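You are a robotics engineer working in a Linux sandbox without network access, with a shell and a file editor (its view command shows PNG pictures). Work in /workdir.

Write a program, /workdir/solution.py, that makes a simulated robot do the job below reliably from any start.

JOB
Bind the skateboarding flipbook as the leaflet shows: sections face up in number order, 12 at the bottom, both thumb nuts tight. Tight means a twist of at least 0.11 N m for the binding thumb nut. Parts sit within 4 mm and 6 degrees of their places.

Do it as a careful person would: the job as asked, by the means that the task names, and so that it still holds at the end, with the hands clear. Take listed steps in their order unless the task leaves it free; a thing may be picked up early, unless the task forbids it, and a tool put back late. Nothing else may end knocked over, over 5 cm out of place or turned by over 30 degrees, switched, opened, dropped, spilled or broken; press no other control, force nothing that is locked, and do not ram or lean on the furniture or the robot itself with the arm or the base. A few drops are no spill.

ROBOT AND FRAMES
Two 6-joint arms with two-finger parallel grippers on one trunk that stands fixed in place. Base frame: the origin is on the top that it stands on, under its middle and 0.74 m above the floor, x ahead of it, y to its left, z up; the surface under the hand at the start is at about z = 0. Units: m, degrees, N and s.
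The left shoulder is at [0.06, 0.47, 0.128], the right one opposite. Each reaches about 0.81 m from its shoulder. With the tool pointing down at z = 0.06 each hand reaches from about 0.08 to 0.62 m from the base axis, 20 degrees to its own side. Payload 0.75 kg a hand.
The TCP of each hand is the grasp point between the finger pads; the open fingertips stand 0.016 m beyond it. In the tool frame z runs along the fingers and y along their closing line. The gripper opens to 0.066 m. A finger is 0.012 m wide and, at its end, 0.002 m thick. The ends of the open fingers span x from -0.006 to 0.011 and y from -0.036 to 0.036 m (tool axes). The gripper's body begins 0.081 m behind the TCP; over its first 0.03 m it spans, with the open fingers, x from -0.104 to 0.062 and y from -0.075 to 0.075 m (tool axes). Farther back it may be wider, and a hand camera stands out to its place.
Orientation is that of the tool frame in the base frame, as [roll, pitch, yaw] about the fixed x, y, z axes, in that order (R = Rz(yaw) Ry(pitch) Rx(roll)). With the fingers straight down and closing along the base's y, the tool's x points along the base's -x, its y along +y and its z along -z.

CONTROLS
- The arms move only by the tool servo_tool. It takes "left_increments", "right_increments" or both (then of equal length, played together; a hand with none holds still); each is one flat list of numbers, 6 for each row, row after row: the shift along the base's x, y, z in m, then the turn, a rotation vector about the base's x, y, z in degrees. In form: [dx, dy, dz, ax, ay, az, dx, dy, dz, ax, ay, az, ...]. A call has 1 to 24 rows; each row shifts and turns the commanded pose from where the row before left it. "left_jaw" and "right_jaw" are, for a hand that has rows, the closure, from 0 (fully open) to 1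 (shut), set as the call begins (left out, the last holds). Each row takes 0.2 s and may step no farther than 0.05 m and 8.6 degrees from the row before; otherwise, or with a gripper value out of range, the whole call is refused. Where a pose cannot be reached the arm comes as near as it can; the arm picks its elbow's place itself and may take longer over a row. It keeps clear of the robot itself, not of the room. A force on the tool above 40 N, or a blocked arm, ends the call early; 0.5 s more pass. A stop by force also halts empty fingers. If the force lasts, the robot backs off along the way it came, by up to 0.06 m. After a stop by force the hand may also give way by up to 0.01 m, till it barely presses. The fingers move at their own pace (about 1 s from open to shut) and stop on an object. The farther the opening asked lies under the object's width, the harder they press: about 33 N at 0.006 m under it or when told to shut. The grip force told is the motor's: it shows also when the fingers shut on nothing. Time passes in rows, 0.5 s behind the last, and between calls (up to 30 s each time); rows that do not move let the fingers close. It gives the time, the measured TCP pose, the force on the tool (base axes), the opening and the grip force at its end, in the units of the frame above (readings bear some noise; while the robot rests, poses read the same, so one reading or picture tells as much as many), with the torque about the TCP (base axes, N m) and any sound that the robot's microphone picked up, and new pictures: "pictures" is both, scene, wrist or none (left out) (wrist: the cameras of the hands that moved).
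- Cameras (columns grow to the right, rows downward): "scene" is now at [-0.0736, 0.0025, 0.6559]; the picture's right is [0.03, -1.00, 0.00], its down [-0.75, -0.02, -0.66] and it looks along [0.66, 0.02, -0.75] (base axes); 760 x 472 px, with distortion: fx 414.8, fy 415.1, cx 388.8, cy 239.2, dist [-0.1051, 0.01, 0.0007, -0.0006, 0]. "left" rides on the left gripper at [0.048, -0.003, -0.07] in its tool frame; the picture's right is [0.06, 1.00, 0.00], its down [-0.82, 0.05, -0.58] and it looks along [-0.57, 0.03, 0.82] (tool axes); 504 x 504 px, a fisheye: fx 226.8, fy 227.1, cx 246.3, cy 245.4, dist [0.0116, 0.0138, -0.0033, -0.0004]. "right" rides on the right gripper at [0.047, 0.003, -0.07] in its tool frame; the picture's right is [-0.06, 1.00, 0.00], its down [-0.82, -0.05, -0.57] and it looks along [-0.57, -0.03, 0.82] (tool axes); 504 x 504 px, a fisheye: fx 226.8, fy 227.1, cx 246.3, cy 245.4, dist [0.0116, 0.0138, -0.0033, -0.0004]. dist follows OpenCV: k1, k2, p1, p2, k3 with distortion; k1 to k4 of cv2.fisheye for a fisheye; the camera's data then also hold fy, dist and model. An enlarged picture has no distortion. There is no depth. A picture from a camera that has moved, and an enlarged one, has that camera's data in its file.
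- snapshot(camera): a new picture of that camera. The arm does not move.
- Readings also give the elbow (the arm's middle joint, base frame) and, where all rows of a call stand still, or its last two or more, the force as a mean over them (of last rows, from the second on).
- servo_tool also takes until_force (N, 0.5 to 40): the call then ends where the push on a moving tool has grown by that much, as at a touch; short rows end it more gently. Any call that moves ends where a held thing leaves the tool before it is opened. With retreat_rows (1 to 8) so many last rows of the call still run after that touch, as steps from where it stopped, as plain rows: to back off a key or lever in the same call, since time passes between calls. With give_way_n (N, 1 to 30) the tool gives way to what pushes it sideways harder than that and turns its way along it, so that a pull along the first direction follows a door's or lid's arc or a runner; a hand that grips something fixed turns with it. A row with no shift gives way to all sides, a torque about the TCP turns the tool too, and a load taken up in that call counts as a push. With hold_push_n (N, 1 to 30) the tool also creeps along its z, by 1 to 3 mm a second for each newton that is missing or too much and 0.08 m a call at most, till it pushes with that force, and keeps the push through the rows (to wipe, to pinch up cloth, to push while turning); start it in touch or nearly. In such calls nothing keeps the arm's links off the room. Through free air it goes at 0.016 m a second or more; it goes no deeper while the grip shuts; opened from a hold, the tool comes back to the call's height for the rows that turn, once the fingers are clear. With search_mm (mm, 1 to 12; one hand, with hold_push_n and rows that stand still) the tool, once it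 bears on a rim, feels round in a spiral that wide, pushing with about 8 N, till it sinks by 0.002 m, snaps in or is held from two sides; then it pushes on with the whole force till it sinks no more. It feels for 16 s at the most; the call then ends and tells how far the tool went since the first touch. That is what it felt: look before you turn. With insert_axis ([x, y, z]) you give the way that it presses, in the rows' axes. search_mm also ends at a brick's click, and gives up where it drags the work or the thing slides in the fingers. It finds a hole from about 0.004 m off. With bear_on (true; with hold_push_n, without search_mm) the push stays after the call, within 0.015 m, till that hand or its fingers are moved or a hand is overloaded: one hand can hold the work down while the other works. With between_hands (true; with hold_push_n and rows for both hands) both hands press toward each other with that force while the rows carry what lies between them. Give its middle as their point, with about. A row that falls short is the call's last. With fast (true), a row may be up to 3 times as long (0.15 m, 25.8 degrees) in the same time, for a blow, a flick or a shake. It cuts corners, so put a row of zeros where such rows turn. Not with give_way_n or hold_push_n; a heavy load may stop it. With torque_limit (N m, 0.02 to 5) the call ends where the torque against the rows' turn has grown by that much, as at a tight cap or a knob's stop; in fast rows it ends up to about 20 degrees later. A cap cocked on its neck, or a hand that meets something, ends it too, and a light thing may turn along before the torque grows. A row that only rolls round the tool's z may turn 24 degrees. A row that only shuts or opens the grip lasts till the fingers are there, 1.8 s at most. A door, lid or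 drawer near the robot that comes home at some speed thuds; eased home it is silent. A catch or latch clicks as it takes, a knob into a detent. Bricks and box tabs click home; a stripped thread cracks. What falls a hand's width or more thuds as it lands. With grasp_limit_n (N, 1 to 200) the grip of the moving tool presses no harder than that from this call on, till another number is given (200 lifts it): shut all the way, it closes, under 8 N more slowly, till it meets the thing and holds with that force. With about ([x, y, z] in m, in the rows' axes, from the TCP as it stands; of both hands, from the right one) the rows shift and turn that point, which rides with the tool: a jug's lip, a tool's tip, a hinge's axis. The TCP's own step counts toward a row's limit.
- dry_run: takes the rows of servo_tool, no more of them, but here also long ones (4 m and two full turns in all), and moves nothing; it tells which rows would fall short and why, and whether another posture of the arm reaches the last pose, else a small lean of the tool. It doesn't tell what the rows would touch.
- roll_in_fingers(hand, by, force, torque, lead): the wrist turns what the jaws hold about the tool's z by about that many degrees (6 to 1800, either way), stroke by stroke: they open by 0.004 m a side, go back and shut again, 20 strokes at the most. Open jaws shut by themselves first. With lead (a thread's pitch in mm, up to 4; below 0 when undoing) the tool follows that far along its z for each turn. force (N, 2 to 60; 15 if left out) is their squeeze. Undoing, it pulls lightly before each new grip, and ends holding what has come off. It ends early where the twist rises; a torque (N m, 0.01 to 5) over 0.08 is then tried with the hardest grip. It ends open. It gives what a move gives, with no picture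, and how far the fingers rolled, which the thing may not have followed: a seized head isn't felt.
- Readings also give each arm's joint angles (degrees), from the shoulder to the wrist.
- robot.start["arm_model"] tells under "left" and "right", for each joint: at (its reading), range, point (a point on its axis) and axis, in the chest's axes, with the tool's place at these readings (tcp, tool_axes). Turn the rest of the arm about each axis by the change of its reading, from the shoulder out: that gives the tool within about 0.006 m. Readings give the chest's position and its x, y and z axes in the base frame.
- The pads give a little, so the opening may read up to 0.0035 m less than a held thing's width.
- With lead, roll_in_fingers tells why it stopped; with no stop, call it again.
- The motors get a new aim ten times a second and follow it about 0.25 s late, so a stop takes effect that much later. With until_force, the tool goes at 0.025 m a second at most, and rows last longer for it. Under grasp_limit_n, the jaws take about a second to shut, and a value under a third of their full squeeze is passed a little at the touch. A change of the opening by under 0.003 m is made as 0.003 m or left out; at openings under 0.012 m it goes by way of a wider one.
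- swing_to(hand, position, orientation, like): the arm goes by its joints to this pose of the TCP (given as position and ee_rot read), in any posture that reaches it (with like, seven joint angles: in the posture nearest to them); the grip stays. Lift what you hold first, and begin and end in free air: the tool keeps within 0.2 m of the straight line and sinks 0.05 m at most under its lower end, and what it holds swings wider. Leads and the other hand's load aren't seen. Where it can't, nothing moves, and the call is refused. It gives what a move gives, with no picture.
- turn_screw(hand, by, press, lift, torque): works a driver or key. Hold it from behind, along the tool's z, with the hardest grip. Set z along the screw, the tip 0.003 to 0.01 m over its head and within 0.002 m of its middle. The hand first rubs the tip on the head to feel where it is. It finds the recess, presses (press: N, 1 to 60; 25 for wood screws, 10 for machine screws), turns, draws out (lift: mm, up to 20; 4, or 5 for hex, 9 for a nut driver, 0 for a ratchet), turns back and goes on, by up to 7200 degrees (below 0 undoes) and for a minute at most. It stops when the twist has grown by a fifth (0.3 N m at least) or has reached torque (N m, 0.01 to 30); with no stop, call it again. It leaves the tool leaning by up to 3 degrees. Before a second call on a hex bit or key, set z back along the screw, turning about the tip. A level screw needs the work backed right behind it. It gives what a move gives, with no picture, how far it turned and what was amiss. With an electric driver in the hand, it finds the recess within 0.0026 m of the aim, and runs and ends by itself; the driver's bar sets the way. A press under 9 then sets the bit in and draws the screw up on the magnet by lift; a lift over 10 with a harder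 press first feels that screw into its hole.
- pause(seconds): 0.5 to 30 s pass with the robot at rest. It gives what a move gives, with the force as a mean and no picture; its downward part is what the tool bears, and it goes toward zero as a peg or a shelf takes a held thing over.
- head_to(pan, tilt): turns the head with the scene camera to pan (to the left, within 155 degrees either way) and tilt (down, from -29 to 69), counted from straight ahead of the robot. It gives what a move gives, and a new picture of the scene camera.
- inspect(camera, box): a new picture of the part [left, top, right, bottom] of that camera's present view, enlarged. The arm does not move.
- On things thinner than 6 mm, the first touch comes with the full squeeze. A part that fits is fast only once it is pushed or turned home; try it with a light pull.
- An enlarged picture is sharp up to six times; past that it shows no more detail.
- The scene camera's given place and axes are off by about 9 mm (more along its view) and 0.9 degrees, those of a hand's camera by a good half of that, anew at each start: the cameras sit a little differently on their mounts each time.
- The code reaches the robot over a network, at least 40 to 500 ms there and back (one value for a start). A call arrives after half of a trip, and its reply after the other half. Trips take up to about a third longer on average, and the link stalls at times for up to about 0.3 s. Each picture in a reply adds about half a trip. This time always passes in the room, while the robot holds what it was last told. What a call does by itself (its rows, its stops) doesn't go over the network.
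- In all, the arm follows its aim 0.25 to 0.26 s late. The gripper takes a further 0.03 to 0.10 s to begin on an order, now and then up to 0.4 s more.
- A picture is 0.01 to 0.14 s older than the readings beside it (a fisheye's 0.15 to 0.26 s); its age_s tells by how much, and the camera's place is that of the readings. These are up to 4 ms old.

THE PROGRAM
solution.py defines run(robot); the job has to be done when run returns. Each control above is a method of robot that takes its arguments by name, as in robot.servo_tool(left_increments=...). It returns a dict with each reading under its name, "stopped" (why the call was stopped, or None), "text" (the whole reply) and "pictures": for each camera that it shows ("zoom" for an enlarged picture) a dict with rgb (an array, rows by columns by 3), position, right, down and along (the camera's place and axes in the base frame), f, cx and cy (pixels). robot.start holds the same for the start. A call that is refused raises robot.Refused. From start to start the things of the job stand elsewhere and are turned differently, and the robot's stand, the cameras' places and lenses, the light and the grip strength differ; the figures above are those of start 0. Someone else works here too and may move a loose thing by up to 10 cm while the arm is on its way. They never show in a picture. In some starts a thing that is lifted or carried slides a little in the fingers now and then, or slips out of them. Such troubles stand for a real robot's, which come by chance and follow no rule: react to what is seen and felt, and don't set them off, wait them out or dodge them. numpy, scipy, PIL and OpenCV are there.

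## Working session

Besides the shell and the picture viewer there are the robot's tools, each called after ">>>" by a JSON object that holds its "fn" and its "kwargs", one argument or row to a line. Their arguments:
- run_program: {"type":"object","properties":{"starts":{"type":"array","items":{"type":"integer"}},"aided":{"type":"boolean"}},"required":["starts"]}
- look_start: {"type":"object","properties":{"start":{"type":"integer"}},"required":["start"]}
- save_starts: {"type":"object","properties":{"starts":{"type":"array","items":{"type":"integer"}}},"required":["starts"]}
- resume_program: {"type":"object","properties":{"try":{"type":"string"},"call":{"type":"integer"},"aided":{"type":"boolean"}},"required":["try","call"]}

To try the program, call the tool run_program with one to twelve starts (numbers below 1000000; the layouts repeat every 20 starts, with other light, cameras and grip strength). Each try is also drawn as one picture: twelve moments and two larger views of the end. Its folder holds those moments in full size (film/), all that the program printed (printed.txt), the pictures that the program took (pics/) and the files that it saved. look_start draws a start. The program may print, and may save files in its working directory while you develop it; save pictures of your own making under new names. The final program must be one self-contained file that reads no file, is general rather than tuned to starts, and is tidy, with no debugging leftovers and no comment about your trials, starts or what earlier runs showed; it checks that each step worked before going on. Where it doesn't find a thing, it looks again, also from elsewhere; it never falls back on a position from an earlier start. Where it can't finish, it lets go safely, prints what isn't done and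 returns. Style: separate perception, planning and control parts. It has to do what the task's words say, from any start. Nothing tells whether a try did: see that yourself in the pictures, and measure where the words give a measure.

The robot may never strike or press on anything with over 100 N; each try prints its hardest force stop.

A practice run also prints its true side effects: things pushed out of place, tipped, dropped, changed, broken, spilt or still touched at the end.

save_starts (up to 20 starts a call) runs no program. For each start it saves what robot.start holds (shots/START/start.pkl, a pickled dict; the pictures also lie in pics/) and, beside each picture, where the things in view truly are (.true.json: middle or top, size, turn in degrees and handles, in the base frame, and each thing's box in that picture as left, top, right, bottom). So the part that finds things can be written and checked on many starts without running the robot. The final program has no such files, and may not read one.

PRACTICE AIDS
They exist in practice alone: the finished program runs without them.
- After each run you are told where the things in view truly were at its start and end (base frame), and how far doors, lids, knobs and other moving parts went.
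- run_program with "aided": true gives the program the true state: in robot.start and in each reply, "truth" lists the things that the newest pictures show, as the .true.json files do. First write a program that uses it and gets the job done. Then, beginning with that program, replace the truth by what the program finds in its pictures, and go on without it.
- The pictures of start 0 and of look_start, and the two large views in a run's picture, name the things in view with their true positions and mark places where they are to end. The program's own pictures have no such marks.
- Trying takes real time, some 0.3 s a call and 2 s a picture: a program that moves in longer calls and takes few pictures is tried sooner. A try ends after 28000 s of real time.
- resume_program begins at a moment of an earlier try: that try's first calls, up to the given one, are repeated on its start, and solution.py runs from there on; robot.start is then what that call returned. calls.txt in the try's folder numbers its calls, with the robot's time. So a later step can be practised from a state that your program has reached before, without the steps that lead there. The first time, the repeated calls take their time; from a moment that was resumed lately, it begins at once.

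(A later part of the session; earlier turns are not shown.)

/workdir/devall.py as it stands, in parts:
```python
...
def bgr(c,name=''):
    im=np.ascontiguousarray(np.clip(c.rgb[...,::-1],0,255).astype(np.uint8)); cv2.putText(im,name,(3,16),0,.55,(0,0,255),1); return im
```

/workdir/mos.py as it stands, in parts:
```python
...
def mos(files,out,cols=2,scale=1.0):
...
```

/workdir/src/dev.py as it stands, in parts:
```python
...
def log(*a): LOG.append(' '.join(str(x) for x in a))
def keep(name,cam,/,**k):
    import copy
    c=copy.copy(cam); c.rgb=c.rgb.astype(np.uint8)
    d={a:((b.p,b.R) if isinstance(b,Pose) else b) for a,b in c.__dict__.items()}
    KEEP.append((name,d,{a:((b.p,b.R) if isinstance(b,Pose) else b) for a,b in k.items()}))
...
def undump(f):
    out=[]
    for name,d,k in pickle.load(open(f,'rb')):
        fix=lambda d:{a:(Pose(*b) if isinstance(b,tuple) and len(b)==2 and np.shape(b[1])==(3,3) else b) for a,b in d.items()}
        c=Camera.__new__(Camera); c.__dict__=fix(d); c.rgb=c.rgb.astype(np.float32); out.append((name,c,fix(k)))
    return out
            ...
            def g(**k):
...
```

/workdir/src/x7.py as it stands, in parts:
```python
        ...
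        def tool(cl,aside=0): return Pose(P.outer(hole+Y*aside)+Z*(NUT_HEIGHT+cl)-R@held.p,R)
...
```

```bash
cd /workdir/runs; for d in 026_*; do echo "=== $d $(stat -c %y $d/log.txt | cut -c12-19)"; grep -E "^(MOVED|STOPPED|SOUND|KEY|HALT|LOST|RETRY|CANNOT|REFUSED|TWIST|NUTAT)" $d/log.txt | cut -c1-170 | head -20; done
```

```text
=== 026_start42 01:04:39
NUTAT 1 [0.378, 0.017, 0.016] 0
NUTAT 1 [0.372, -0.022, 0.016] 0
KEY 2 left joints allow a turn about the tool's z of [280.0, -60.0]
KEY 4 right joints allow a turn about the tool's z of [60.0, -280.0]
KEY 6 5.75 times; it has an f, cx and cy of its own 
KEY 7 5.92 times; it has an f, cx and cy of its own 
KEY 8 5.88 times; it has an f, cx and cy of its own 
KEY 9 5.68 times; it has an f, cx and cy of its own 
KEY 10 5.74 times; it has an f, cx and cy of its own 
KEY 11 5.93 times; it has an f, cx and cy of its own 
KEY 12 5.89 times; it has an f, cx and cy of its own 
KEY 13 5.67 times; it has an f, cx and cy of its own 
KEY 15 5.90 times; it has an f, cx and cy of its own 
KEY 16 5.85 times; it has an f, cx and cy of its own 
KEY 17 5.59 times; it has an f, cx and cy of its own 
KEY 18 5.98 times; it has an f, cx and cy of its own 
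KEY 19 6.00 times; it has an f, cx and cy of its own 
KEY 20 left_mean force [-5.65, 2.41, -0.69]
KEY 20 right_mean force [3.94, 2.09, 1.44]
KEY 23 taken 
=== 026_start43 01:03:30
NUTAT 1 [0.41, -0.055, 0.016] 0
NUTAT 1 [0.366, -0.075, 0.016] 0
KEY 2 left joints allow a turn about the tool's z of [280.0, -60.0]
KEY 4 right joints allow a turn about the tool's z of [60.0, -280.0]
KEY 6 5.81 times; it has an f, cx and cy of its own 
KEY 7 5.95 times; it has an f, cx and cy of its own 
KEY 8 5.83 times; it has an f, cx and cy of its own 
KEY 9 5.60 times; it has an f, cx and cy of its own 
KEY 10 5.82 times; it has an f, cx and cy of its own 
KEY 11 5.97 times; it has an f, cx and cy of its own 
KEY 12 5.84 times; it has an f, cx and cy of its own 
KEY 13 5.59 times; it has an f, cx and cy of its own 
KEY 14 5.77 times; it has an f, cx and cy of its own 
KEY 15 5.96 times; it has an f, cx and cy of its own 
KEY 16 5.80 times; it has an f, cx and cy of its own 
KEY 17 5.50 times; it has an f, cx and cy of its own 
KEY 19 6.00 times; it has an f, cx and cy of its own 
KEY 20 right_mean force [3.94, 1.31, 1.22]
KEY 20 left_mean force [-5.07, 2.71, -0.08]
KEY 23 taken 
=== 026_start46 01:07:26
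NUTAT 1 [0.375, -0.028, 0.016] 0
NUTAT 1 [0.333, -0.172, 0.016] 0
KEY 2 left joints allow a turn about the tool's z of [280.0, -60.0]
KEY 4 right joints allow a turn about the tool's z of [60.0, -280.0]
KEY 6 5.62 times; it has an f, cx and cy of its own 
KEY 7 5.84 times; it has an f, cx and cy of its own 
KEY 8 5.93 times; it has an f, cx and cy of its own 
KEY 9 5.78 times; it has an f, cx and cy of its own 
KEY 10 5.61 times; it has an f, cx and cy of its own 
KEY 11 5.85 times; it has an f, cx and cy of its own 
KEY 12 5.95 times; it has an f, cx and cy of its own 
KEY 13 5.79 times; it has an f, cx and cy of its own 
KEY 14 5.52 times; it has an f, cx and cy of its own 
KEY 15 5.81 times; it has an f, cx and cy of its own 
KEY 16 5.94 times; it has an f, cx and cy of its own 
KEY 17 5.73 times; it has an f, cx and cy of its own 
KEY 18 5.97 times; it has an f, cx and cy of its own 
KEY 19 6.00 times; it has an f, cx and cy of its own 
KEY 20 right_mean force [3.23, 1.4, 0.89]
KEY 20 left_mean force [-5.2, 2.74, 0.18]
=== 026_start47 01:17:22
NUTAT 1 [0.294, 0.019, 0.016] 0
NUTAT 1 [0.332, -0.047, 0.016] 0
KEY 2 left joints allow a turn about the tool's z of [280.0, -60.0]
KEY 4 right joints allow a turn about the tool's z of [60.0, -280.0]
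KEY 6 5.71 times; it has an f, cx and cy of its own 
KEY 7 5.91 times; it has an f, cx and cy of its own 
KEY 8 5.93 times; it has an f, cx and cy of its own 
KEY 9 5.73 times; it has an f, cx and cy of its own 
KEY 10 5.63 times; it has an f, cx and cy of its own 
KEY 11 5.87 times; it has an f, cx and cy of its own 
KEY 12 5.89 times; it has an f, cx and cy of its own 
KEY 13 5.65 times; it has an f, cx and cy of its own 
KEY 14 5.47 times; it has an f, cx and cy of its own 
KEY 15 5.74 times; it has an f, cx and cy of its own 
KEY 16 5.75 times; it has an f, cx and cy of its own 
KEY 17 5.51 times; it has an f, cx and cy of its own 
KEY 18 6.01 times; it has an f, cx and cy of its own 
KEY 19 5.99 times; it has an f, cx and cy of its own 
KEY 20 right_mean force [2.52, 0.97, 0.16]
KEY 20 left_mean force [1.09, -0.2, 3.24]
=== 026_start49 01:20:22
NUTAT 1 [0.386, -0.033, 0.016] 0
NUTAT 1 [0.439, -0.156, 0.016] 0
KEY 2 left joints allow a turn about the tool's z of [280.0, -60.0]
KEY 4 right joints allow a turn about the tool's z of [60.0, -280.0]
KEY 6 5.78 times; it has an f, cx and cy of its own 
KEY 7 5.93 times; it has an f, cx and cy of its own 
KEY 8 5.81 times; it has an f, cx and cy of its own 
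KEY 9 5.57 times; it has an f, cx and cy of its own 
KEY 10 5.79 times; it has an f, cx and cy of its own 
KEY 11 5.96 times; it has an f, cx and cy of its own 
KEY 12 5.82 times; it has an f, cx and cy of its own 
KEY 13 5.56 times; it has an f, cx and cy of its own 
KEY 14 5.75 times; it has an f, cx and cy of its own 
KEY 15 5.95 times; it has an f, cx and cy of its own 
KEY 17 5.48 times; it has an f, cx and cy of its own 
KEY 19 6.00 times; it has an f, cx and cy of its own 
KEY 20 right_mean force [3.15, 1.16, 0.63]
KEY 20 left_mean force [-5.23, 3.09, -0.23]
KEY 23 taken 
KEY 35 1.70 times; it has an f, cx and cy of its own 
=== 026_start50 00:31:46
NUTAT 1 [0.379, -0.062, 0.016] 0
NUTAT 1 [0.438, -0.201, 0.016] 0
KEY 2 left joints allow a turn about the tool's z of [280.0, -60.0]
KEY 4 right joints allow a turn about the tool's z of [60.0, -280.0]
KEY 6 5.60 times; it has an f, cx and cy of its own 
KEY 7 5.83 times; it has an f, cx and cy of its own 
KEY 8 5.82 times; it has an f, cx and cy of its own 
KEY 9 5.95 times; it has an f, cx and cy of its own 
KEY 10 5.58 times; it has an f, cx and cy of its own 
KEY 12 5.97 times; it has an f, cx and cy of its own 
KEY 14 5.77 times; it has an f, cx and cy of its own 
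KEY 15 5.47 times; it has an f, cx and cy of its own 
KEY 17 5.76 times; it has an f, cx and cy of its own 
KEY 19 6.00 times; it has an f, cx and cy of its own 
KEY 20 right_mean force [3.43, 1.37, 0.72]
KEY 20 left_mean force [-5.24, 3.15, -0.46]
KEY 23 taken 
KEY 35 1.69 times; it has an f, cx and cy of its own 
KEY 54 1.37 times; it has an f, cx and cy of its own 
KEY 55 every row is in reach 
=== 026_start51 01:14:08
NUTAT 1 [0.441, -0.068, 0.016] 0
NUTAT 1 [0.368, -0.09, 0.016] 0
KEY 2 left joints allow a turn about the tool's z of [280.0, -60.0]
KEY 4 right joints allow a turn about the tool's z of [60.0, -280.0]
KEY 6 5.77 times; it has an f, cx and cy of its own 
KEY 7 5.93 times; it has an f, cx and cy of its own 
KEY 8 5.85 times; it has an f, cx and cy of its own 
KEY 9 5.63 times; it has an f, cx and cy of its own 
KEY 10 5.78 times; it has an f, cx and cy of its own 
KEY 11 5.95 times; it has an f, cx and cy of its own 
KEY 12 5.86 times; it has an f, cx and cy of its own 
KEY 13 5.61 times; it has an f, cx and cy of its own 
KEY 14 5.80 times; it has an f, cx and cy of its own 
KEY 15 5.51 times; it has an f, cx and cy of its own 
KEY 16 5.70 times; it has an f, cx and cy of its own 
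KEY 17 5.92 times; it has an f, cx and cy of its own 
KEY 18 5.97 times; it has an f, cx and cy of its own 
KEY 19 6.00 times; it has an f, cx and cy of its own 
KEY 20 left_mean force [-5.42, 2.77, -0.04]
KEY 20 right_mean force [3.71, 1.37, 0.45]
=== 026_start52 00:18:13
NUTAT 1 [0.317, -0.079, 0.016] 0
NUTAT 1 [0.287, -0.13, 0.016] 0
KEY 2 left joints allow a turn about the tool's z of [280.0, -60.0]
KEY 4 right joints allow a turn about the tool's z of [60.0, -280.0]
KEY 6 5.80 times; it has an f, cx and cy of its own 
KEY 7 5.96 times; it has an f, cx and cy of its own 
KEY 8 5.85 times; it has an f, cx and cy of its own 
KEY 9 5.61 times; it has an f, cx and cy of its own 
KEY 10 5.79 times; it has an f, cx and cy of its own 
KEY 12 5.83 times; it has an f, cx and cy of its own 
KEY 13 5.57 times; it has an f, cx and cy of its own 
KEY 14 5.69 times; it has an f, cx and cy of its own 
KEY 15 5.91 times; it has an f, cx and cy of its own 
KEY 16 5.75 times; it has an f, cx and cy of its own 
KEY 17 5.42 times; it has an f, cx and cy of its own 
KEY 18 5.99 times; it has an f, cx and cy of its own 
KEY 19 6.01 times; it has an f, cx and cy of its own 
KEY 20 left_mean force [0.65, -0.21, 2.85]
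KEY 20 right_mean force [3.11, 1.32, 0.57]
KEY 23 taken 
=== 026_start53 00:23:19
NUTAT 1 [0.395, -0.053, 0.016] 0
NUTAT 1 [0.355, -0.143, 0.016] 0
KEY 2 left joints allow a turn about the tool's z of [280.0, -60.0]
KEY 4 right joints allow a turn about the tool's z of [60.0, -280.0]
KEY 6 5.58 times; it has an f, cx and cy of its own 
KEY 7 5.81 times; it has an f, cx and cy of its own 
KEY 8 5.94 times; it has an f, cx and cy of its own 
KEY 9 5.80 times; it has an f, cx and cy of its own 
KEY 10 5.56 times; it has an f, cx and cy of its own 
KEY 11 5.82 times; it has an f, cx and cy of its own 
KEY 12 5.96 times; it has an f, cx and cy of its own 
KEY 14 5.48 times; it has an f, cx and cy of its own 
KEY 15 5.78 times; it has an f, cx and cy of its own 
KEY 16 5.95 times; it has an f, cx and cy of its own 
KEY 17 5.77 times; it has an f, cx and cy of its own 
KEY 19 6.00 times; it has an f, cx and cy of its own 
KEY 20 right_mean force [3.74, 2.32, 1.09]
KEY 20 left_mean force [-5.42, 3.03, 0.23]
KEY 23 taken 
KEY 35 1.65 times; it has an f, cx and cy of its own 
=== 026_start56 00:24:15
NUTAT 1 [0.3, 0.128, 0.016] 0
NUTAT 1 [0.394, 0.003, 0.016] 0
KEY 2 left joints allow a turn about the tool's z of [280.0, -60.0]
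KEY 4 right joints allow a turn about the tool's z of [60.0, -280.0]
KEY 6 5.65 times; it has an f, cx and cy of its own 
KEY 7 5.86 times; it has an f, cx and cy of its own 
KEY 8 5.95 times; it has an f, cx and cy of its own 
KEY 9 5.78 times; it has an f, cx and cy of its own 
KEY 10 5.62 times; it has an f, cx and cy of its own 
KEY 13 5.77 times; it has an f, cx and cy of its own 
KEY 14 5.49 times; it has an f, cx and cy of its own 
KEY 15 5.79 times; it has an f, cx and cy of its own 
KEY 16 5.91 times; it has an f, cx and cy of its own 
KEY 17 5.68 times; it has an f, cx and cy of its own 
KEY 18 5.99 times; it has an f, cx and cy of its own 
KEY 19 5.98 times; it has an f, cx and cy of its own 
KEY 20 right_mean force [3.6, 1.71, 0.89]
KEY 20 left_mean force [1.29, -0.38, 3.07]
KEY 23 taken 
KEY 35 1.71 times; it has an f, cx and cy of its own 
=== 026_start57 01:05:26
NUTAT 1 [0.431, 0.064, 0.016] 0
NUTAT 1 [0.43, 0.006, 0.016] 0
KEY 2 left joints allow a turn about the tool's z of [280.0, -60.0]
KEY 4 right joints allow a turn about the tool's z of [60.0, -280.0]
KEY 6 5.77 times; it has an f, cx and cy of its own 
KEY 7 5.93 times; it has an f, cx and cy of its own 
KEY 8 5.85 times; it has an f, cx and cy of its own 
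KEY 9 5.65 times; it has an f, cx and cy of its own 
KEY 10 5.78 times; it has an f, cx and cy of its own 
KEY 11 5.95 times; it has an f, cx and cy of its own 
KEY 12 5.87 times; it has an f, cx and cy of its own 
KEY 13 5.64 times; it has an f, cx and cy of its own 
KEY 14 5.73 times; it has an f, cx and cy of its own 
KEY 15 5.94 times; it has an f, cx and cy of its own 
KEY 16 5.83 times; it has an f, cx and cy of its own 
KEY 17 5.56 times; it has an f, cx and cy of its own 
KEY 18 5.97 times; it has an f, cx and cy of its own 
KEY 20 left_mean force [-5.99, 0.3, -0.49]
KEY 20 right_mean force [4.41, 2.15, 1.28]
KEY 23 taken 
=== 026_start59 01:05:17
NUTAT 1 [0.384, -0.01, 0.016] 0
NUTAT 1 [0.344, -0.056, 0.016] 0
KEY 2 left joints allow a turn about the tool's z of [280.0, -60.0]
KEY 4 right joints allow a turn about the tool's z of [60.0, -280.0]
KEY 6 5.67 times; it has an f, cx and cy of its own 
KEY 7 5.88 times; it has an f, cx and cy of its own 
KEY 8 5.91 times; it has an f, cx and cy of its own 
KEY 9 5.72 times; it has an f, cx and cy of its own 
KEY 10 5.66 times; it has an f, cx and cy of its own 
KEY 11 5.89 times; it has an f, cx and cy of its own 
KEY 13 5.71 times; it has an f, cx and cy of its own 
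KEY 14 5.54 times; it has an f, cx and cy of its own 
KEY 15 5.83 times; it has an f, cx and cy of its own 
KEY 16 5.60 times; it has an f, cx and cy of its own 
KEY 17 5.86 times; it has an f, cx and cy of its own 
KEY 18 5.99 times; it has an f, cx and cy of its own 
KEY 19 6.00 times; it has an f, cx and cy of its own 
KEY 20 right_mean force [4.09, 1.29, 1.24]
KEY 20 left_mean force [0.58, 0.4, 3.02]
KEY 23 taken 
```

```bash
cd /workdir; sed -i '/for key in set(r)-KEYS/d' src/dev.py; cd runs; for d in 026_*; do sed -i '/^KEY/d' $d/log.txt; echo "=== $d"; grep -E "^(MOVED|STOPPED|SOUND|HALT|LOST|RETRY|CANNOT|REFUSED|TWIST)" $d/log.txt | cut -c1-150 | head -8; grep NUTAT $d/log.txt | tail -n +3; done
```

```text
=== 026_start42
CANNOT right [[ 0.85  0.5   0.15]
CANNOT right [[ 0.87  0.5   0.  ]
CANNOT right [[ 0.81  0.5   0.3 ]
TWIST 0.17691214662848717 [([0.378, 0.017, 0.016], 121.0, 0), ([0.291, 0.043, 0.068], 78.0, 0)] ([0.309, 0.042, 0.06], -90.0, 0)
TWIST 0.16680101891181223 [([0.328, 0.043, 0.068], 157.0, 0), ([0.291, 0.043, 0.068], 78.0, 0)] ([0.309, 0.043, 0.06], -90.0, 0)
=== 026_start43
CANNOT right [[ 1.  0.  0.]
TWIST 0.16421959349816354 [([0.41, -0.055, 0.016], -90.0, 0), ([0.291, -0.009, 0.068], 10.0, 0)] ([0.309, -0.009, 0.06], -90.0, 0)
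TWIST 0.15811448557405847 [([0.329, -0.008, 0.068], -72.0, 0), ([0.292, -0.008, 0.068], 9.0, 0)] ([0.31, -0.008, 0.06], -90.0, 0)
=== 026_start46
MOVED 202 1 section 9 [0.31, -0.049, 0.053] [0.31, -0.049, 0.034] -90.0 0
CANNOT right [[ 0.97  0.26  0.  ]
TWIST 0.1737789546563073 [([0.375, -0.028, 0.016], 16.0, 0), ([0.291, -0.009, 0.068], -141.0, 0)] ([0.309, -0.009, 0.06], -89.0, 0)
TWIST 0.22872965575214954 [([0.328, -0.009, 0.068], 56.0, 0), ([0.291, -0.009, 0.068], -141.0, 0)] ([0.309, -0.009, 0.06], -89.0, 0)
=== 026_start47
CANNOT left 20
CANNOT left 10
CANNOT left 30
CANNOT left 0
CANNOT right 20
MOVED 498 10 section 1 [0.209, 0.001, 0.054] [0.212, 0.003, 0.057] -89.0 4
MOVED 501 1 section 1 [0.211, 0.003, 0.057] [0.211, 0.001, 0.054] -89.0 0
TWIST 0.1538214183670534 [([0.191, 0.042, 0.068], 154.0, 0), ([0.332, -0.047, 0.016], 137.0, 0)] ([0.209, 0.042, 0.06], -90.0, 0)
=== 026_start49
RETRY
CANNOT right [[ 0.87  0.5   0.  ]
TWIST 0.15009404191793982 [([0.291, -0.009, 0.068], -50.0, 0), ([0.439, -0.156, 0.016], -127.0, 0)] ([0.309, -0.009, 0.06], -90.0, 0)
MOVED 880 8 section 1 [0.309, -0.051, 0.054] [0.31, -0.048, 0.057] -90.0 3
MOVED 1037 7 section 1 [0.309, -0.05, 0.054] [0.31, -0.048, 0.057] -90.0 3
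TWIST 0.15396442187655957 [([0.29, -0.008, 0.068], -50.0, 0), ([0.327, -0.008, 0.068], -99.0, 0)] ([0.309, -0.008, 0.06], -90.0, 0)
=== 026_start50
LOST 0.0659 ([0.495, -0.05, 0.018], -90.0, 0)
=== 026_start51
CANNOT right [[ 1.  0.  0.]
MOVED 739 8 section 1 [0.31, -0.05, 0.055] [0.31, -0.047, 0.057] -90.0 3
MOVED 740 2 section 2 [0.31, -0.047, 0.055] [0.31, -0.049, 0.052] -90.0 0
MOVED 785 13 section 1 [0.309, -0.051, 0.055] [0.31, -0.047, 0.058] -89.0 4
MOVED 786 11 section 1 [0.31, -0.047, 0.058] [0.31, -0.05, 0.055] -90.0 0
TWIST 0.2931779785145192 [([0.441, -0.068, 0.016], 37.0, 0), ([0.292, -0.007, 0.068], -32.0, 0)] ([0.31, -0.008, 0.06], -90.0, 0)
TWIST 0.17440471915541475 [([0.329, -0.008, 0.07], -41.0, 0), ([0.292, -0.007, 0.068], -32.0, 0)] ([0.31, -0.008, 0.06], -90.0, 0)
=== 026_start52
STOPPED 101 stopped in row 6 (right hand): the held thing left the tool; the commanded pose is now the measured one
HALT right [-0.23 -1.75 -0.55  0.29  0.23 -0.27] ['stopped in row 6 (right hand): the held thing left the tool; the commanded pose is now the measured
LOST 0.0189 ([0.226, -0.212, 0.018], -95.0, 0)
=== 026_start53
LOST 0.0552 ([0.308, -0.037, 0.093], -92.0, 42)
=== 026_start56
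RETRY
CANNOT left 20
CANNOT left 10
CANNOT left 30
LOST 0.0655 ([0.225, 0.355, 0.018], -90.0, 0)
=== 026_start57
RETRY
CANNOT left [[ 0.81 -0.5   0.3 ]
CANNOT right [[ 0.81  0.5   0.3 ]
CANNOT left [[ 0.91 -0.26  0.33]
CANNOT left [[ 0.94 -0.    0.34]
CANNOT left [[ 0.75 -0.5   0.43]
CANNOT right [[ 0.75  0.5   0.43]
CANNOT left [[ 0.85 -0.5   0.15]
=== 026_start59
RETRY
RETRY
TWIST 0.24593173789454478 [([0.384, -0.01, 0.016], 104.0, 0), ([0.241, 0.043, 0.068], -107.0, 0)] ([0.259, 0.042, 0.06], -90.0, 0)
CANNOT left [[ 0.85 -0.5   0.15]
CANNOT right [[ 0.85  0.5   0.15]
CANNOT left [[ 0.95 -0.26  0.17]
CANNOT right [[ 0.95  0.26  0.17]
CANNOT right [[ 0.98  0.    0.17]
```

```bash
cd /workdir/runs; for n in 50 52 53 56; do echo "=== $n"; tail -8 026_start$n/log.txt | cut -c1-200; done; echo; grep -A200 "== nut" 026_start51/log.txt | grep -E "turned|stroke|gripped|MOVED|==|TWIST" | sed -e 's/(\[0.[0-9]*, -0.00[0-9], /(/g' | cut -c1-210 | tail -42
```

```text
=== 50
done ([0.31, -0.049, 0.054], -90.0, 0)
== front cover right 30 460 643.7
  lying 1.0
card [ 0.55  0.66 -0.33  0.    0.    0.06]
  lying 1.0
card [ 0.13  0.24 -0.16  0.    0.    0.04]
down [-1.83 -1.82 -5.19  0.02 -0.11  0.55]
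LOST 0.0659 ([0.495, -0.05, 0.018], -90.0, 0)
=== 52
  lying 1.0
card [-0.06 -1.67  0.04  0.    0.   -0.02]
  lying 1.0
card [-0.12 -0.29  0.1   0.    0.   -0.02]
down [ 0.2   1.16  0.33  0.93 -0.05  0.53]
STOPPED 101 stopped in row 6 (right hand): the held thing left the tool; the commanded pose is now the measured one
HALT right [-0.23 -1.75 -0.55  0.29  0.23 -0.27] ['stopped in row 6 (right hand): the held thing left the tool; the commanded pose is now the measured one']
LOST 0.0189 ([0.226, -0.212, 0.018], -95.0, 0)
=== 53
posts [ 0.23  0.18  0.77 -0.    0.   -0.16] [312.62 -19.41  69.2 ]
over True [ 0.37  0.16  0.64  0.26 -0.31  0.25]
on [-0.18 -3.   -2.37 -0.6   0.14  0.4 ] [2.4, 3.1, 11.7]
  held 0.86 [ 0.32  0.01 -1.37  0.19 -6.1   0.55]
sunk [0.65 0.83] ([0.308, -0.047, 0.072], -91.0, 6)
on [-0.07 -0.76  1.18  5.13  0.19  1.58] [2.6, 4.4, 9.0]
  held 0.31 [  4.26  -0.12  -5.59  -0.39 -14.25   1.1 ]
LOST 0.0552 ([0.308, -0.037, 0.093], -92.0, 42)
=== 56
CANNOT left 30
== section 7 left 0 248 354.3
  lying 1.0
card [-0.81  0.05 -1.01  0.    0.   -0.08]
  lying 1.0
card [-0.12  0.1   0.27  0.    0.    0.02]
down [ 0.18  0.17 -6.94  0.23  0.17 -0.03]
LOST 0.0655 ([0.225, 0.355, 0.018], -90.0, 0)

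  gripped 0.0168 65.7 0.5
  turned 240 [] [0.06 0.03 0.03 0.05 0.05 0.03 0.02 0.07 0.04 0.1 ] z [60.9 60. ] [0.0, -1.4, 10.7]
stroke 678 [ 0.51 -0.16  0.29] [(0.07], 150.0, 0)] (0.059], -89.0, 0)
  gripped 0.0168 64.1 0.5
  turned 240 [] [0.05 0.07 0.05 0.05 0.07 0.07 0.03 0.02 0.05 0.03] z [60.6 59.6] [-0.9, -3.3, 9.5]
stroke 701 [ 0.87 -0.47  2.1 ] [(0.07], -76.0, 0)] (0.06], -90.0, 0)
  gripped 0.0168 63.3 0.5
  turned 240 [] [ 0.03  0.04  0.06  0.06  0.05  0.   -0.01  0.01  0.04  0.05] z [61.5 60.2] [-0.7, -3.4, 10.7]
stroke 724 [ 0.52  0.33 -0.11] [(0.069], 59.0, 0)] (0.06], -90.0, 0)
  gripped 0.0168 63.9 0.5
  turned 240 [] [ 0.03  0.04  0.05  0.04  0.06  0.03  0.03  0.05  0.04 -0.  ] z [61.5 59.9] [-1.9, -5.3, 8.0]
MOVED 739 8 section 1 [0.31, -0.05, 0.055] [0.31, -0.047, 0.057] -90.0 3
MOVED 740 2 section 2 [0.31, -0.047, 0.055] [0.31, -0.049, 0.052] -90.0 0
stroke 753 [ 0.98  0.17 -0.05] [(0.069], -165.0, 0)] (0.06], -90.0, 0)
  gripped 0.0168 65.0 0.5
  turned 240 [] [0.02 0.02 0.02 0.05 0.06 0.06 0.02 0.07 0.02 0.06] z [62.3 61.3] [-1.6, -3.7, 9.4]
stroke 776 [1.   0.27 4.35] [(0.068], -30.0, 0)] (0.06], -90.0, 0)
  gripped 0.0168 59.2 0.5
  turned 39 [0.29 0.27 0.31] [0.02 0.02 0.05 0.06 0.06 0.02 0.07 0.02 0.06 0.3 ] z [58.9 59. ] [0.0, -5.7, 11.8]
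MOVED 785 13 section 1 [0.309, -0.051, 0.055] [0.31, -0.047, 0.058] -89.0 4
MOVED 786 11 section 1 [0.31, -0.047, 0.058] [0.31, -0.05, 0.055] -90.0 0
TWIST 0.2931779785145192 [([0.441, -0.068, 0.016], 37.0, 0), (0.068], -32.0, 0)] (0.06], -90.0, 0)
== nut right [0.97 0.26 0.  ] 787 1226.5
stroke 843 [ 0.36 -0.18  0.28] [(0.073], 36.0, 0), (0.068], -32.0, 0)] (0.06], -90.0, 0)
  gripped 0.0165 67.6 0.6372509062900278
  turned 240 [] [0.08 0.04 0.01 0.06 0.03 0.05 0.04 0.05 0.05 0.04] z [65.9 64.8] [-1.5, -1.5, 8.7]
stroke 867 [ 0.6  -0.07 -0.28] [(0.072], 147.0, 0), (0.068], -32.0, 0)] (0.06], -90.0, 0)
  gripped 0.0168 67.9 0.9381056408228687
  turned 240 [] [0.02 0.05 0.05 0.03 0.02 0.07 0.03 0.03 0.05 0.02] z [66.2 65.5] [-0.7, -1.4, 10.2]
stroke 890 [ 0.87 -0.03  0.97] [(0.072], -80.0, 0), (0.068], -32.0, 0)] (0.06], -90.0, 0)
  gripped 0.0168 65.3 0.6705210923249751
  turned 240 [] [0.07 0.03 0.04 0.05 0.07 0.04 0.04 0.04 0.03 0.07] z [63.  60.5] [5.3, 8.1, 12.2]
stroke 912 [1.28 1.61 4.25] [(0.071], 56.0, 0), (0.068], -32.0, 0)] (0.06], -90.0, 0)
  gripped 0.0165 62.9 0.5
  turned 240 [] [ 0.01  0.05  0.02  0.07  0.05  0.02  0.05 -0.    0.02  0.03] z [61.7 60.5] [-0.1, -1.8, 5.8]
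stroke 935 [ 0.44 -0.51  0.09] [(0.071], -169.0, 0), (0.068], -32.0, 0)] (0.06], -90.0, 0)
  gripped 0.0168 61.5 0.5
  turned 242 [0.06 0.03 0.07 0.06 0.07 0.03] [0.02 0.03 0.06 0.08 0.03 0.03 0.24 0.07 0.06 0.12] z [59.4 59.2] [0.2, -1.3, 10.4]
stroke 971 [ 0.33 -0.27  1.4 ] [(0.07], -36.0, 0), (0.068], -32.0, 0)] (0.06], -90.0, 0)
  gripped 0.0168 61.2 0.5
  turned 20 [0.03 0.1  0.18 0.24] [0.02 0.03 0.06 0.08 0.03 0.03 0.24 0.07 0.06 0.12] z [58.8 58.9] [0.7, 1.1, 9.8]
TWIST 0.17440471915541475 [(0.07], -41.0, 0), (0.068], -32.0, 0)] (0.06], -90.0, 0)
```

```bash
cd /workdir; cat > an12.py <<'E'
import re,sys,glob,numpy as np
np.set_printoptions(precision=1,suppress=True,linewidth=200)
def nums(s): return [float(x) for x in re.findall(r'-?\d+\.?\d*(?:e-?\d+)?',s)]
for d in sorted(glob.glob('runs/026_*')):
    rows=[];top=None
    for l in open(d+'/log.txt'):
        if l.startswith('  nut'): top=nums(l)[3]
        if l.startswith('stroke'): m=nums(l)[1:4]
        if l.startswith('  gripped'): g=nums(l)
        if l.startswith('  turned'):
            z=nums(l.split('z')[1]); 
            if len(z)>=5: rows.append([top,7.5+m[2],top-g[1],top-z[0],top-z[1],g[2],z[4]])
    if rows:
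        r=np.array(rows); print(d[-7:],len(r),'top',r[0,0],r[-1,0],'mean',r[:,1:].mean(0),'max',r[:,1:].max(0),'min',r[:,1:].min(0))
E
python an12.py; for n in 46 59 47; do grep -B3 "^TWIST" runs/026_start$n/log.txt | grep turned; done;  grep -h -B4 "^TWIST" runs/026_start{42,43,49,57}/log.txt | grep turned
```

```text
start42 20 top 78.78 73.61 mean [7.9 8.4 8.9 9.8 0.9 9.9] max [10.7 10.6 10.8 12.1  1.3 13.8] min [7.  7.3 7.7 8.5 0.5 6.1]
start43 18 top 77.82 74.3 mean [ 8.1  9.4  9.5 10.4  0.9 12.8] max [10.1 12.5 12.7 13.4  1.3 16.3] min [7.  7.7 7.8 8.5 0.5 6. ]
start46 20 top 79.45 74.4 mean [ 8.6  9.9 10.6 11.7  0.8 11.4] max [12.1 13.5 13.6 13.5  1.3 15.6] min [7.1 7.4 7.7 9.5 0.5 5.8]
start47 18 top 79.14 74.25 mean [ 8.1  8.7  9.2 10.3  0.9 11.3] max [ 9.5 10.3 10.5 12.   1.3 15.8] min [7.  7.3 8.  9.4 0.5 6.7]
start49 20 top 79.9 78.99 mean [ 8.9  9.8 10.6 11.6  0.9 10.6] max [12.1 13.6 14.4 15.   1.3 16.1] min [7.2 7.4 8.1 8.8 0.5 0.7]
start51 16 top 76.91 74.06 mean [ 8.6 10.1 12.1 13.1  0.6  9.4] max [11.8 13.3 15.4 15.6  1.  12.2] min [ 7.1  7.4  8.4 10.   0.5  5.8]
start57 19 top 77.52 71.93 mean [ 8.4  9.1  9.6 11.3  0.8  7.1] max [10.8 11.  11.2 13.5  1.2 10.4] min [7.  7.4 7.5 8.5 0.5 4.2]
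start59 21 top 78.08 72.7 mean [ 8.   9.   9.7 10.5  0.9  8.8] max [ 9.8 11.4 11.7 12.6  1.3 15.4] min [6.9 7.1 8.1 8.7 0.5 4. ]
  turned 83 [0.11 0.15 0.13 0.13 0.17 0.15 0.2 ] [0.07 0.08 0.03 0.03 0.04 0.03 0.02 0.07 0.1  0.19] z [64.3 64.1] [5.2, 7.8, 7.4]
  turned 25 [ 0.06 -0.02  0.13  0.27  0.29] [0.03 0.02 0.09 0.06 0.04 0.04 0.06 0.05 0.03 0.11] z [60.8 61.1] [0.0, 2.8, 9.2]
  turned 54 [0.26 0.2  0.28] [0.03 0.05 0.03 0.03 0.   0.05 0.03 0.02 0.09 0.3 ] z [61.7 61.1] [1.0, 0.7, 4.0]
  turned 15 [0.16 0.17 0.24] [ 0.09 -0.    0.02  0.01  0.05 -0.    0.01  0.05  0.08  0.16] z [63. 63.] [1.2, 1.7, 5.8]
  turned 188 [0.12 0.16 0.15 0.15] [ 0.07  0.03 -0.    0.02  0.01  0.05  0.06  0.05  0.06  0.15] z [66.7 64.8] [1.0, -1.6, 11.8]
  turned 212 [0.12 0.13 0.18 0.16] [0.   0.01 0.04 0.09 0.07 0.06 0.08 0.08 0.05 0.13] z [64.3 62.2] [4.6, -9.1, 12.7]
  turned 54 [0.15 0.19 0.19] [0.04 0.01 0.03 0.05 0.06 0.04 0.06 0.07 0.1  0.22] z [65.6 64.7] [1.8, -2.7, 8.5]
  turned 68 [0.09 0.14 0.2  0.16] [0.05 0.03 0.03 0.07 0.01 0.03 0.03 0.04 0.01 0.14] z [65.3 64.4] [4.2, -5.7, 12.8]
  turned 199 [0.1  0.1  0.09 0.13 0.1  0.09 0.1  0.17 0.12 0.15 0.22] [0.03 0.01 0.1  0.02 0.08 0.04 0.03 0.06 0.08 0.11] z [64.  63.3] [5.7, 7.2, 13.5]
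  turned 231 [0.15 0.14 0.17] [0.01 0.05 0.09 0.04 0.03 0.04 0.02 0.04 0.05 0.15] z [65.6 63.6] [3.3, 3.3, 10.8]
  turned 78 [0.1  0.13 0.13 0.15 0.11 0.2 ] [0.03 0.03 0.04 0.03 0.05 0.03 0.05 0.08 0.1  0.16] z [63.6 63.3] [3.9, 4.1, 10.8]
  turned 35 [-0.05  0.12  0.07  0.11  0.15  0.13  0.18] [0.03 0.04 0.04 0.05 0.04 0.06 0.02 0.04 0.06 0.12] z [70.7 68.3] [-1.6, -7.4, 0.7]
  turned 232 [0.06 0.09 0.12 0.12 0.13 0.14 0.15 0.18] [ 0.04  0.06  0.04  0.01 -0.    0.02  0.03  0.05  0.05  0.09] z [62.9 61.8] [1.0, -1.5, 4.9]
  turned 112 [0.03 0.06 0.04 0.07 0.08 0.11 0.16 0.21] [-0.    0.02  0.01  0.03  0.    0.02  0.01  0.03  0.01  0.09] z [62.  60.1] [2.2, -1.8, 10.4]
```

```bash
cd /workdir/runs; grep -B9 -A8 "MOVED 498" 026_start47/log.txt | cut -c1-170; echo; grep -B5 -A3 "MOVED 880" 026_start49/log.txt | cut -c1-170;  grep -B4 -A3 "MOVED 1037" 026_start49/log.txt | cut -c1-170; tail -7 026_start49/log.txt | cut -c1-170; echo; tail -16 026_start53/log.txt | cut -c1-170
```

```text
== nut left [-0.5  -0.87  0.  ] 478 846.2
  nut 0.95 [277.71  16.18  21.52] [ 0.1  -0.03] [ 0.4  -0.14 37.81]
  nut 0.91 [278.06  16.26  21.31] [ 0.02 -0.04] [-0.84 -0.16 19.86]
down [ 1.    0.23 -0.4   0.16 -0.   -0.32]
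  nut 0.91 [278.37  17.68 106.38] [ 0.55 -0.53] [-1.45  0.21  6.8 ]
  tips 1.0
  nut 0.88 [189.13  58.61  96.8 ] [-0.07  0.36] [-1.59  0.19  7.08]
post [ 1.02 -1.05  0.  ]
over True [ 0.43 -0.17  1.19 -0.24 -0.04 -0.19]
MOVED 498 10 section 1 [0.209, 0.001, 0.054] [0.212, 0.003, 0.057] -89.0 4
on [ 2.31  1.97 -1.06  0.11 -0.25  0.07] [([0.193, 0.046, 0.074], 105.0, 4), ([0.332, -0.047, 0.016], 137.0, 0)]
pressed [ 3.89  3.2   0.43  0.5  -0.38  0.14] [([0.192, 0.045, 0.073], 103.0, 3), ([0.332, -0.047, 0.016], 137.0, 0)]
MOVED 501 1 section 1 [0.211, 0.003, 0.057] [0.211, 0.001, 0.054] -89.0 0
  nut 0.9 [175.97  38.57  78.8 ] [0.69 0.64] [-5.76 -1.11  6.7 ]
stands [([0.192, 0.043, 0.073], 105.0, 0), ([0.332, -0.047, 0.016], 137.0, 0)] ([0.211, 0.043, 0.059], -90.0, 0)
  nut 0.93 [175.69  37.98  79.14] [0.38 0.18] [ 0.04 -2.09 30.67]
stroke 510 [ 0.58 -0.35 -0.2 ] [([0.192, 0.043, 0.073], 105.0, 0)] ([0.211, 0.043, 0.059], -90.0, 0)
  gripped 0.0164 71.8 1.0548498955343284

pressed [ 0.75 -0.52 -0.2   0.1  -0.16  0.22] [([0.291, -0.008, 0.068], -50.0, 0), ([0.328, -0.008, 0.073], -128.0, 0)]
  nut 0.93 [323.38  -7.28  80.03] [-0.16 -0.27] [-0.34  0.45  5.78]
stands [([0.291, -0.008, 0.068], -50.0, 0), ([0.328, -0.008, 0.073], -128.0, 0)] ([0.309, -0.009, 0.06], -90.0, 0)
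  nut 0.97 [323.7   -7.14  79.82] [ 0.46 -0.16] [ 1.01 -4.74 29.05]
stroke 878 [-1.18 -2.86 -0.27] [([0.291, -0.008, 0.068], -50.0, 0), ([0.328, -0.009, 0.073], -128.0, 0)] ([0.309, -0.009, 0.06], -90.0, 0)
MOVED 880 8 section 1 [0.309, -0.051, 0.054] [0.31, -0.048, 0.057] -90.0 3
  gripped 0.0168 72.0 1.2449769223443568
  turned 240 [] [0.05 0.07 0.06 0.05 0.07 0.03 0.05 0.06 0.06 0.06] z [70.9 69.6] [-5.7, -8.3, 2.6]
  nut 0.95 [324.29  -6.02  79.35] [ 0.77 -0.25] [ 1.41 -4.69 17.  ]
  gripped 0.0159 67.1 1.0510063215476606
  turned 240 [] [0.05 0.04 0.08 0.03 0.04 0.05 0.04 0.01 0.06 0.04] z [67.1 66.4] [0.8, -2.7, 11.2]
  nut 0.95 [324.18  -6.87  77.5 ] [ 0.03 -0.25] [ 1.05 -4.39 17.89]
stroke 1035 [ 0.04 -2.27  0.02] [([0.291, -0.008, 0.068], -50.0, 0), ([0.328, -0.008, 0.07], 132.0, 0)] ([0.309, -0.009, 0.06], -90.0, 0)
MOVED 1037 7 section 1 [0.309, -0.05, 0.054] [0.31, -0.048, 0.057] -90.0 3
  gripped 0.0168 70.1 1.3
  turned 240 [] [0.02 0.03 0.03 0.04 0.06 0.05 0.01 0.04 0.04 0.04] z [69.4 68.7] [3.9, 3.8, 14.2]
  nut 0.97 [323.48  -6.32  77.09] [ 0.07 -0.25] [ 0.17 -3.96 19.19]
  gripped 0.0166 64.6 1.3
  turned 240 [] [0.03 0.04 0.04 0.05 0.04 0.06 0.02 0.04 0.06 0.12] z [64.  63.6] [4.7, 4.7, 9.0]
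  nut 0.97 [320.24  -6.51  78.99] [-4.09 -0.48] [-2.38 -4.31 18.41]
stroke 1156 [ 0.81 -1.19  0.24] [([0.288, -0.008, 0.069], -49.0, 4), ([0.325, -0.008, 0.072], -82.0, 4)] ([0.307, -0.008, 0.062], -89.0, 4)
  gripped 0.0163 71.1 1.3
  turned 35 [-0.05  0.12  0.07  0.11  0.15  0.13  0.18] [0.03 0.04 0.04 0.05 0.04 0.06 0.02 0.04 0.06 0.12] z [70.7 68.3] [-1.6, -7.4, 0.7]
TWIST 0.15396442187655957 [([0.29, -0.008, 0.068], -50.0, 0), ([0.327, -0.008, 0.068], -99.0, 0)] ([0.309, -0.008, 0.06], -90.0, 0)

  lying 1.0
card [ 1.08  0.01  0.28  0.    0.   -0.01]
  lying 1.0
card [ 0.21  0.31  0.16  0.    0.   -0.  ]
down [ 0.43  0.16  1.28  0.38 -0.33  0.4 ]
  held 0.97 [-0.17 -0.44 -0.27  0.15  0.12 -0.3 ]
  held 0.93 [-0.1  -0.03  0.13  0.04  0.03 -0.01]
  tips 1.0
posts [ 0.23  0.18  0.77 -0.    0.   -0.16] [312.62 -19.41  69.2 ]
over True [ 0.37  0.16  0.64  0.26 -0.31  0.25]
on [-0.18 -3.   -2.37 -0.6   0.14  0.4 ] [2.4, 3.1, 11.7]
  held 0.86 [ 0.32  0.01 -1.37  0.19 -6.1   0.55]
sunk [0.65 0.83] ([0.308, -0.047, 0.072], -91.0, 6)
on [-0.07 -0.76  1.18  5.13  0.19  1.58] [2.6, 4.4, 9.0]
  held 0.31 [  4.26  -0.12  -5.59  -0.39 -14.25   1.1 ]
LOST 0.0552 ([0.308, -0.037, 0.093], -92.0, 42)
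```

```bash
cd /workdir; cat > an13.py <<'E'
import re,sys,glob,numpy as np
np.set_printoptions(precision=1,suppress=True,linewidth=200)
def nums(s): return [float(x) for x in re.findall(r'-?\d+\.?\d*(?:e-?\d+)?',s)]
for d in sorted(glob.glob('runs/%s_*'%sys.argv[1])):
    R={};side=None;first=False;nok=0
    for l in open(d+'/log.txt'):
        if l.startswith('== '): side='L' if ' left ' in l else 'R'; nut='nut' in l
        if l.startswith('down'): R.setdefault(('down',side),[]).append(nums(l)[:3])
        if l.startswith('over'): first=True; nok+='False' in l
        if l.startswith('on ') and first: R.setdefault(('on',side),[]).append(nums(l)[:3]); first=False
        if l.startswith('stroke'): R.setdefault(('str',''),[]).append(nums(l)[1:4])
    print(d[-2:],'fails',nok,' | '.join('%s%s %s/%s'%(k[0],k[1],np.mean(v,0),np.abs(v).max(0)) for k,v in sorted(R.items())))
E
python an13.py 026
```

```text
42 fails 1 downL [0.5 0.3 0.5]/[1.1 0.8 2.1] | downR [ 0.6 -0.4  0.3]/[1.3 1.5 0.8] | onL [ 0.3 -0.   0.3]/[0.6 0.8 2.1] | onR [0.3 0.2 0.3]/[1.1 1.2 2.2] | str [0.7 0.1 0.4]/[2.5 1.4 3.2]
43 fails 0 downL [ 0.4 -0.4  0.7]/[1.7 1.  1.9] | downR [0.6 0.3 0.9]/[1.3 1.4 3.4] | onL [0.3 0.  0.7]/[0.7 0.6 2.9] | onR [0.4 0.3 0.4]/[1.1 0.9 1.7] | str [ 0.5 -0.3  0.6]/[1.9 2.1 2.6]
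46 fails 1 downL [ 0.4 -0.2  0.4]/[1.7 1.1 1.8] | downR [0.6 0.  0.9]/[1.8 0.7 2.9] | onL [ 0.4  0.3 -0.3]/[1.1 2.3 3.6] | onR [0.3 0.  0.6]/[0.8 0.5 2.1] | str [ 0.6 -0.   1.1]/[1.6 0.9 4.6]
47 fails 0 downL [ 0.5 -0.1  0.5]/[1.3 1.3 1.9] | downR [-0.   0.2 -0.1]/[0.9 1.2 0.5] | onL [0.6 0.2 0.2]/[2.3 2.  1.9] | onR [ 0.3 -0.1  0.9]/[0.9 0.5 2.7] | str [0.9 0.1 0.6]/[2.1 1.  2. ]
49 fails 4 downL [0.4 0.2 0.1]/[1.2 0.7 1. ] | downR [0.8 0.1 0.7]/[1.7 1.4 3. ] | onL [0.1 0.4 0.2]/[0.8 2.8 3. ] | onR [ 0.2 -0.1  0.8]/[0.8 1.3 8.4] | str [ 0.9 -0.4  1.4]/[2.1 2.9 4.6]
50 fails 4 downL [0.3 0.4 0.6]/[1.2 0.7 1.9] | downR [-0.2 -0.3 -0.5]/[1.8 1.8 5.2] | onL [ 0.3 -0.1  0.6]/[1.2 0.3 3.1] | onR [ 0.2 -0.6  0.6]/[0.8 2.1 1.4]
51 fails 1 downL [ 0.  -0.2  0.3]/[0.5 0.8 0.8] | downR [ 0.3 -0.  -0.1]/[1.1 0.7 1. ] | onL [0.1 0.1 0.5]/[0.5 0.6 2.6] | onR [ 0.4 -0.2 -0. ]/[1.  0.8 2.8] | str [ 0.7 -0.1  1.1]/[1.3 1.6 4.3]
52 fails 1 downR [0.3 0.2 0. ]/[0.3 1.2 0.3] | onR [-0.4 -0.2  2.5]/[0.4 0.2 2.5]
53 fails 0 downL [-0.1 -0.   0.7]/[0.4 0.1 1.6] | downR [0.5 0.  0.6]/[1.5 0.6 1.3] | onL [0.2 0.5 0.3]/[0.4 0.7 0.6] | onR [-0.1 -1.1 -0.6]/[0.2 3.  2.4]
56 fails 0 downL [-0.2 -0.3 -1.7]/[0.9 0.7 6.9] | downR [0.5 0.3 1. ]/[1.2 0.7 2.3] | onL [-0.3  0.8  0.8]/[0.3 1.  1. ] | onR [-0.1 -0.5 -0.5]/[0.7 1.9 5.1]
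57 fails 7 downL [ 0.3 -0.2  0.4]/[2.7 1.9 1.6] | downR [ 0.2 -0.2  0.4]/[1.3 1.4 1.3] | onL [-0.2  0.4 -0.2]/[0.9 0.9 2.5] | onR [ 0.1 -1.1  0.4]/[1.1 3.4 3.8] | str [ 0.7 -0.   0.9]/[2.1 1.6 3.3]
59 fails 2 downL [0.3 0.  0.1]/[0.5 1.1 0.5] | downR [0.3 0.1 0.3]/[0.8 1.  1.7] | onL [0.3 0.1 0.1]/[0.5 1.2 0.8] | onR [-0.3 -0.4 -0.7]/[0.9 3.1 5.2] | str [ 0.7 -0.   0.5]/[1.6 1.2 2.3]
```

```bash
cd /workdir; cat devall.py; python - <<'E'
exec(open('devall.py').read())
ims=[]
for n in (50,56,53,52):
    K=undump(f'runs/026_start{n}/keep.pkl')
    name,c,k=K[-1]; print(n,name,c.q,c.tool.p); ims.append(bgr(c))
mos(ims,'pics/a.png',4,0.8)
E
grep -E "arm|^posts (left|right)" runs/026_start5{0,6}/log.txt | cut -c1-220; grep -B3 -A3 "== front cover" runs/026_start{42,43,46,49,51}/log.txt | grep "=="; grep "== section 7" runs/026_*/log.txt
```

```text
exec(''.join(open('/workdir/src/'+f).read() for f in ('a_geometry.py','b_kinematics.py','c_control.py','d_edges.py','e_survey.py','f_close.py','g_plan.py','h_job.py','dev.py')))
from mos import mos
def log(*a): print(*a)
def bgr(c,name=''):
    im=np.ascontiguousarray(np.clip(c.rgb[...,::-1],0,255).astype(np.uint8)); cv2.putText(im,name,(3,16),0,.55,(0,0,255),1); return im
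50 lost [ 37.92  52.25  49.49  27.3   64.05 119.67] [ 0.49 -0.02  0.03]
56 lost [ 24.27 -21.   150.94  -2.55  49.94 114.07] [0.23 0.39 0.04]
53 lost [ 57.48  25.4   88.12  11.76  50.43 145.7 ] [ 0.31 -0.03  0.07]
52 lost [ 52.63 -11.2  126.52  14.54  50.86 131.8 ] [ 0.21 -0.19  0.12]
runs/026_start50/log.txt:  arm [  0.41  -0.23  -0.13  -1.66  -0.6   -4.88 -13.31 -11.65  -1.78   0.39   0.09   0.06  -0.02   0.01   0.24  -0.17   0.11] rms 0.6923199344352706
runs/026_start50/log.txt:posts left [ 0.69  0.68 -0.5  -0.   -0.    0.11]
runs/026_start50/log.txt:  arm [  0.5   -0.47   0.35  -1.05  -2.97  -0.18 -17.23  -6.52  -1.44   0.02   0.21   0.08  -0.06   0.06  -0.05  -0.02   0.01] rms 0.7094473297597985
runs/026_start50/log.txt:posts right [ 0.39  0.97  0.32 -0.    0.    0.45]
runs/026_start56/log.txt:  arm [-0.48 -0.57  0.05  2.37  0.04 -0.55  3.53 -3.42 -1.68 -0.07  0.46  0.05  0.06  0.04  0.27 -0.26  0.01] rms 0.32878831407393
runs/026_start56/log.txt:posts left [ 1.45 -0.53 -1.09  0.   -0.    0.  ]
runs/026_start56/log.txt:  arm [-0.32 -0.75  0.68  1.08  0.15 -5.04  3.15 -3.99 -1.29 -0.36  0.05  0.07 -0.05  0.02 -0.06  0.04 -0.1 ] rms 0.6932850214074937
runs/026_start56/log.txt:posts right [ 0.38 -0.18 -0.36  0.    0.    0.69]
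runs/026_start42/log.txt:== front cover left 20 453 594.4
runs/026_start43/log.txt:== front cover right 30 399 523.0
runs/026_start46/log.txt:== front cover right 30 426 593.2
runs/026_start49/log.txt:== front cover right 30 470 769.7
runs/026_start51/log.txt:== front cover right 30 445 674.8
runs/026_start42/log.txt:== section 7 left 20 211 271.1
runs/026_start43/log.txt:== section 7 left 20 198 255.7
runs/026_start46/log.txt:== section 7 left 20 220 301.3
runs/026_start47/log.txt:== section 7 left -10 211 365.9
runs/026_start49/log.txt:== section 7 left 20 258 421.9
runs/026_start50/log.txt:== section 7 left 20 237 329.6
runs/026_start51/log.txt:== section 7 left 20 227 341.2
runs/026_start56/log.txt:== section 7 left 0 248 354.3
runs/026_start57/log.txt:== section 7 left 20 244 312.8
runs/026_start59/log.txt:== section 7 left 20 241 300.6
```

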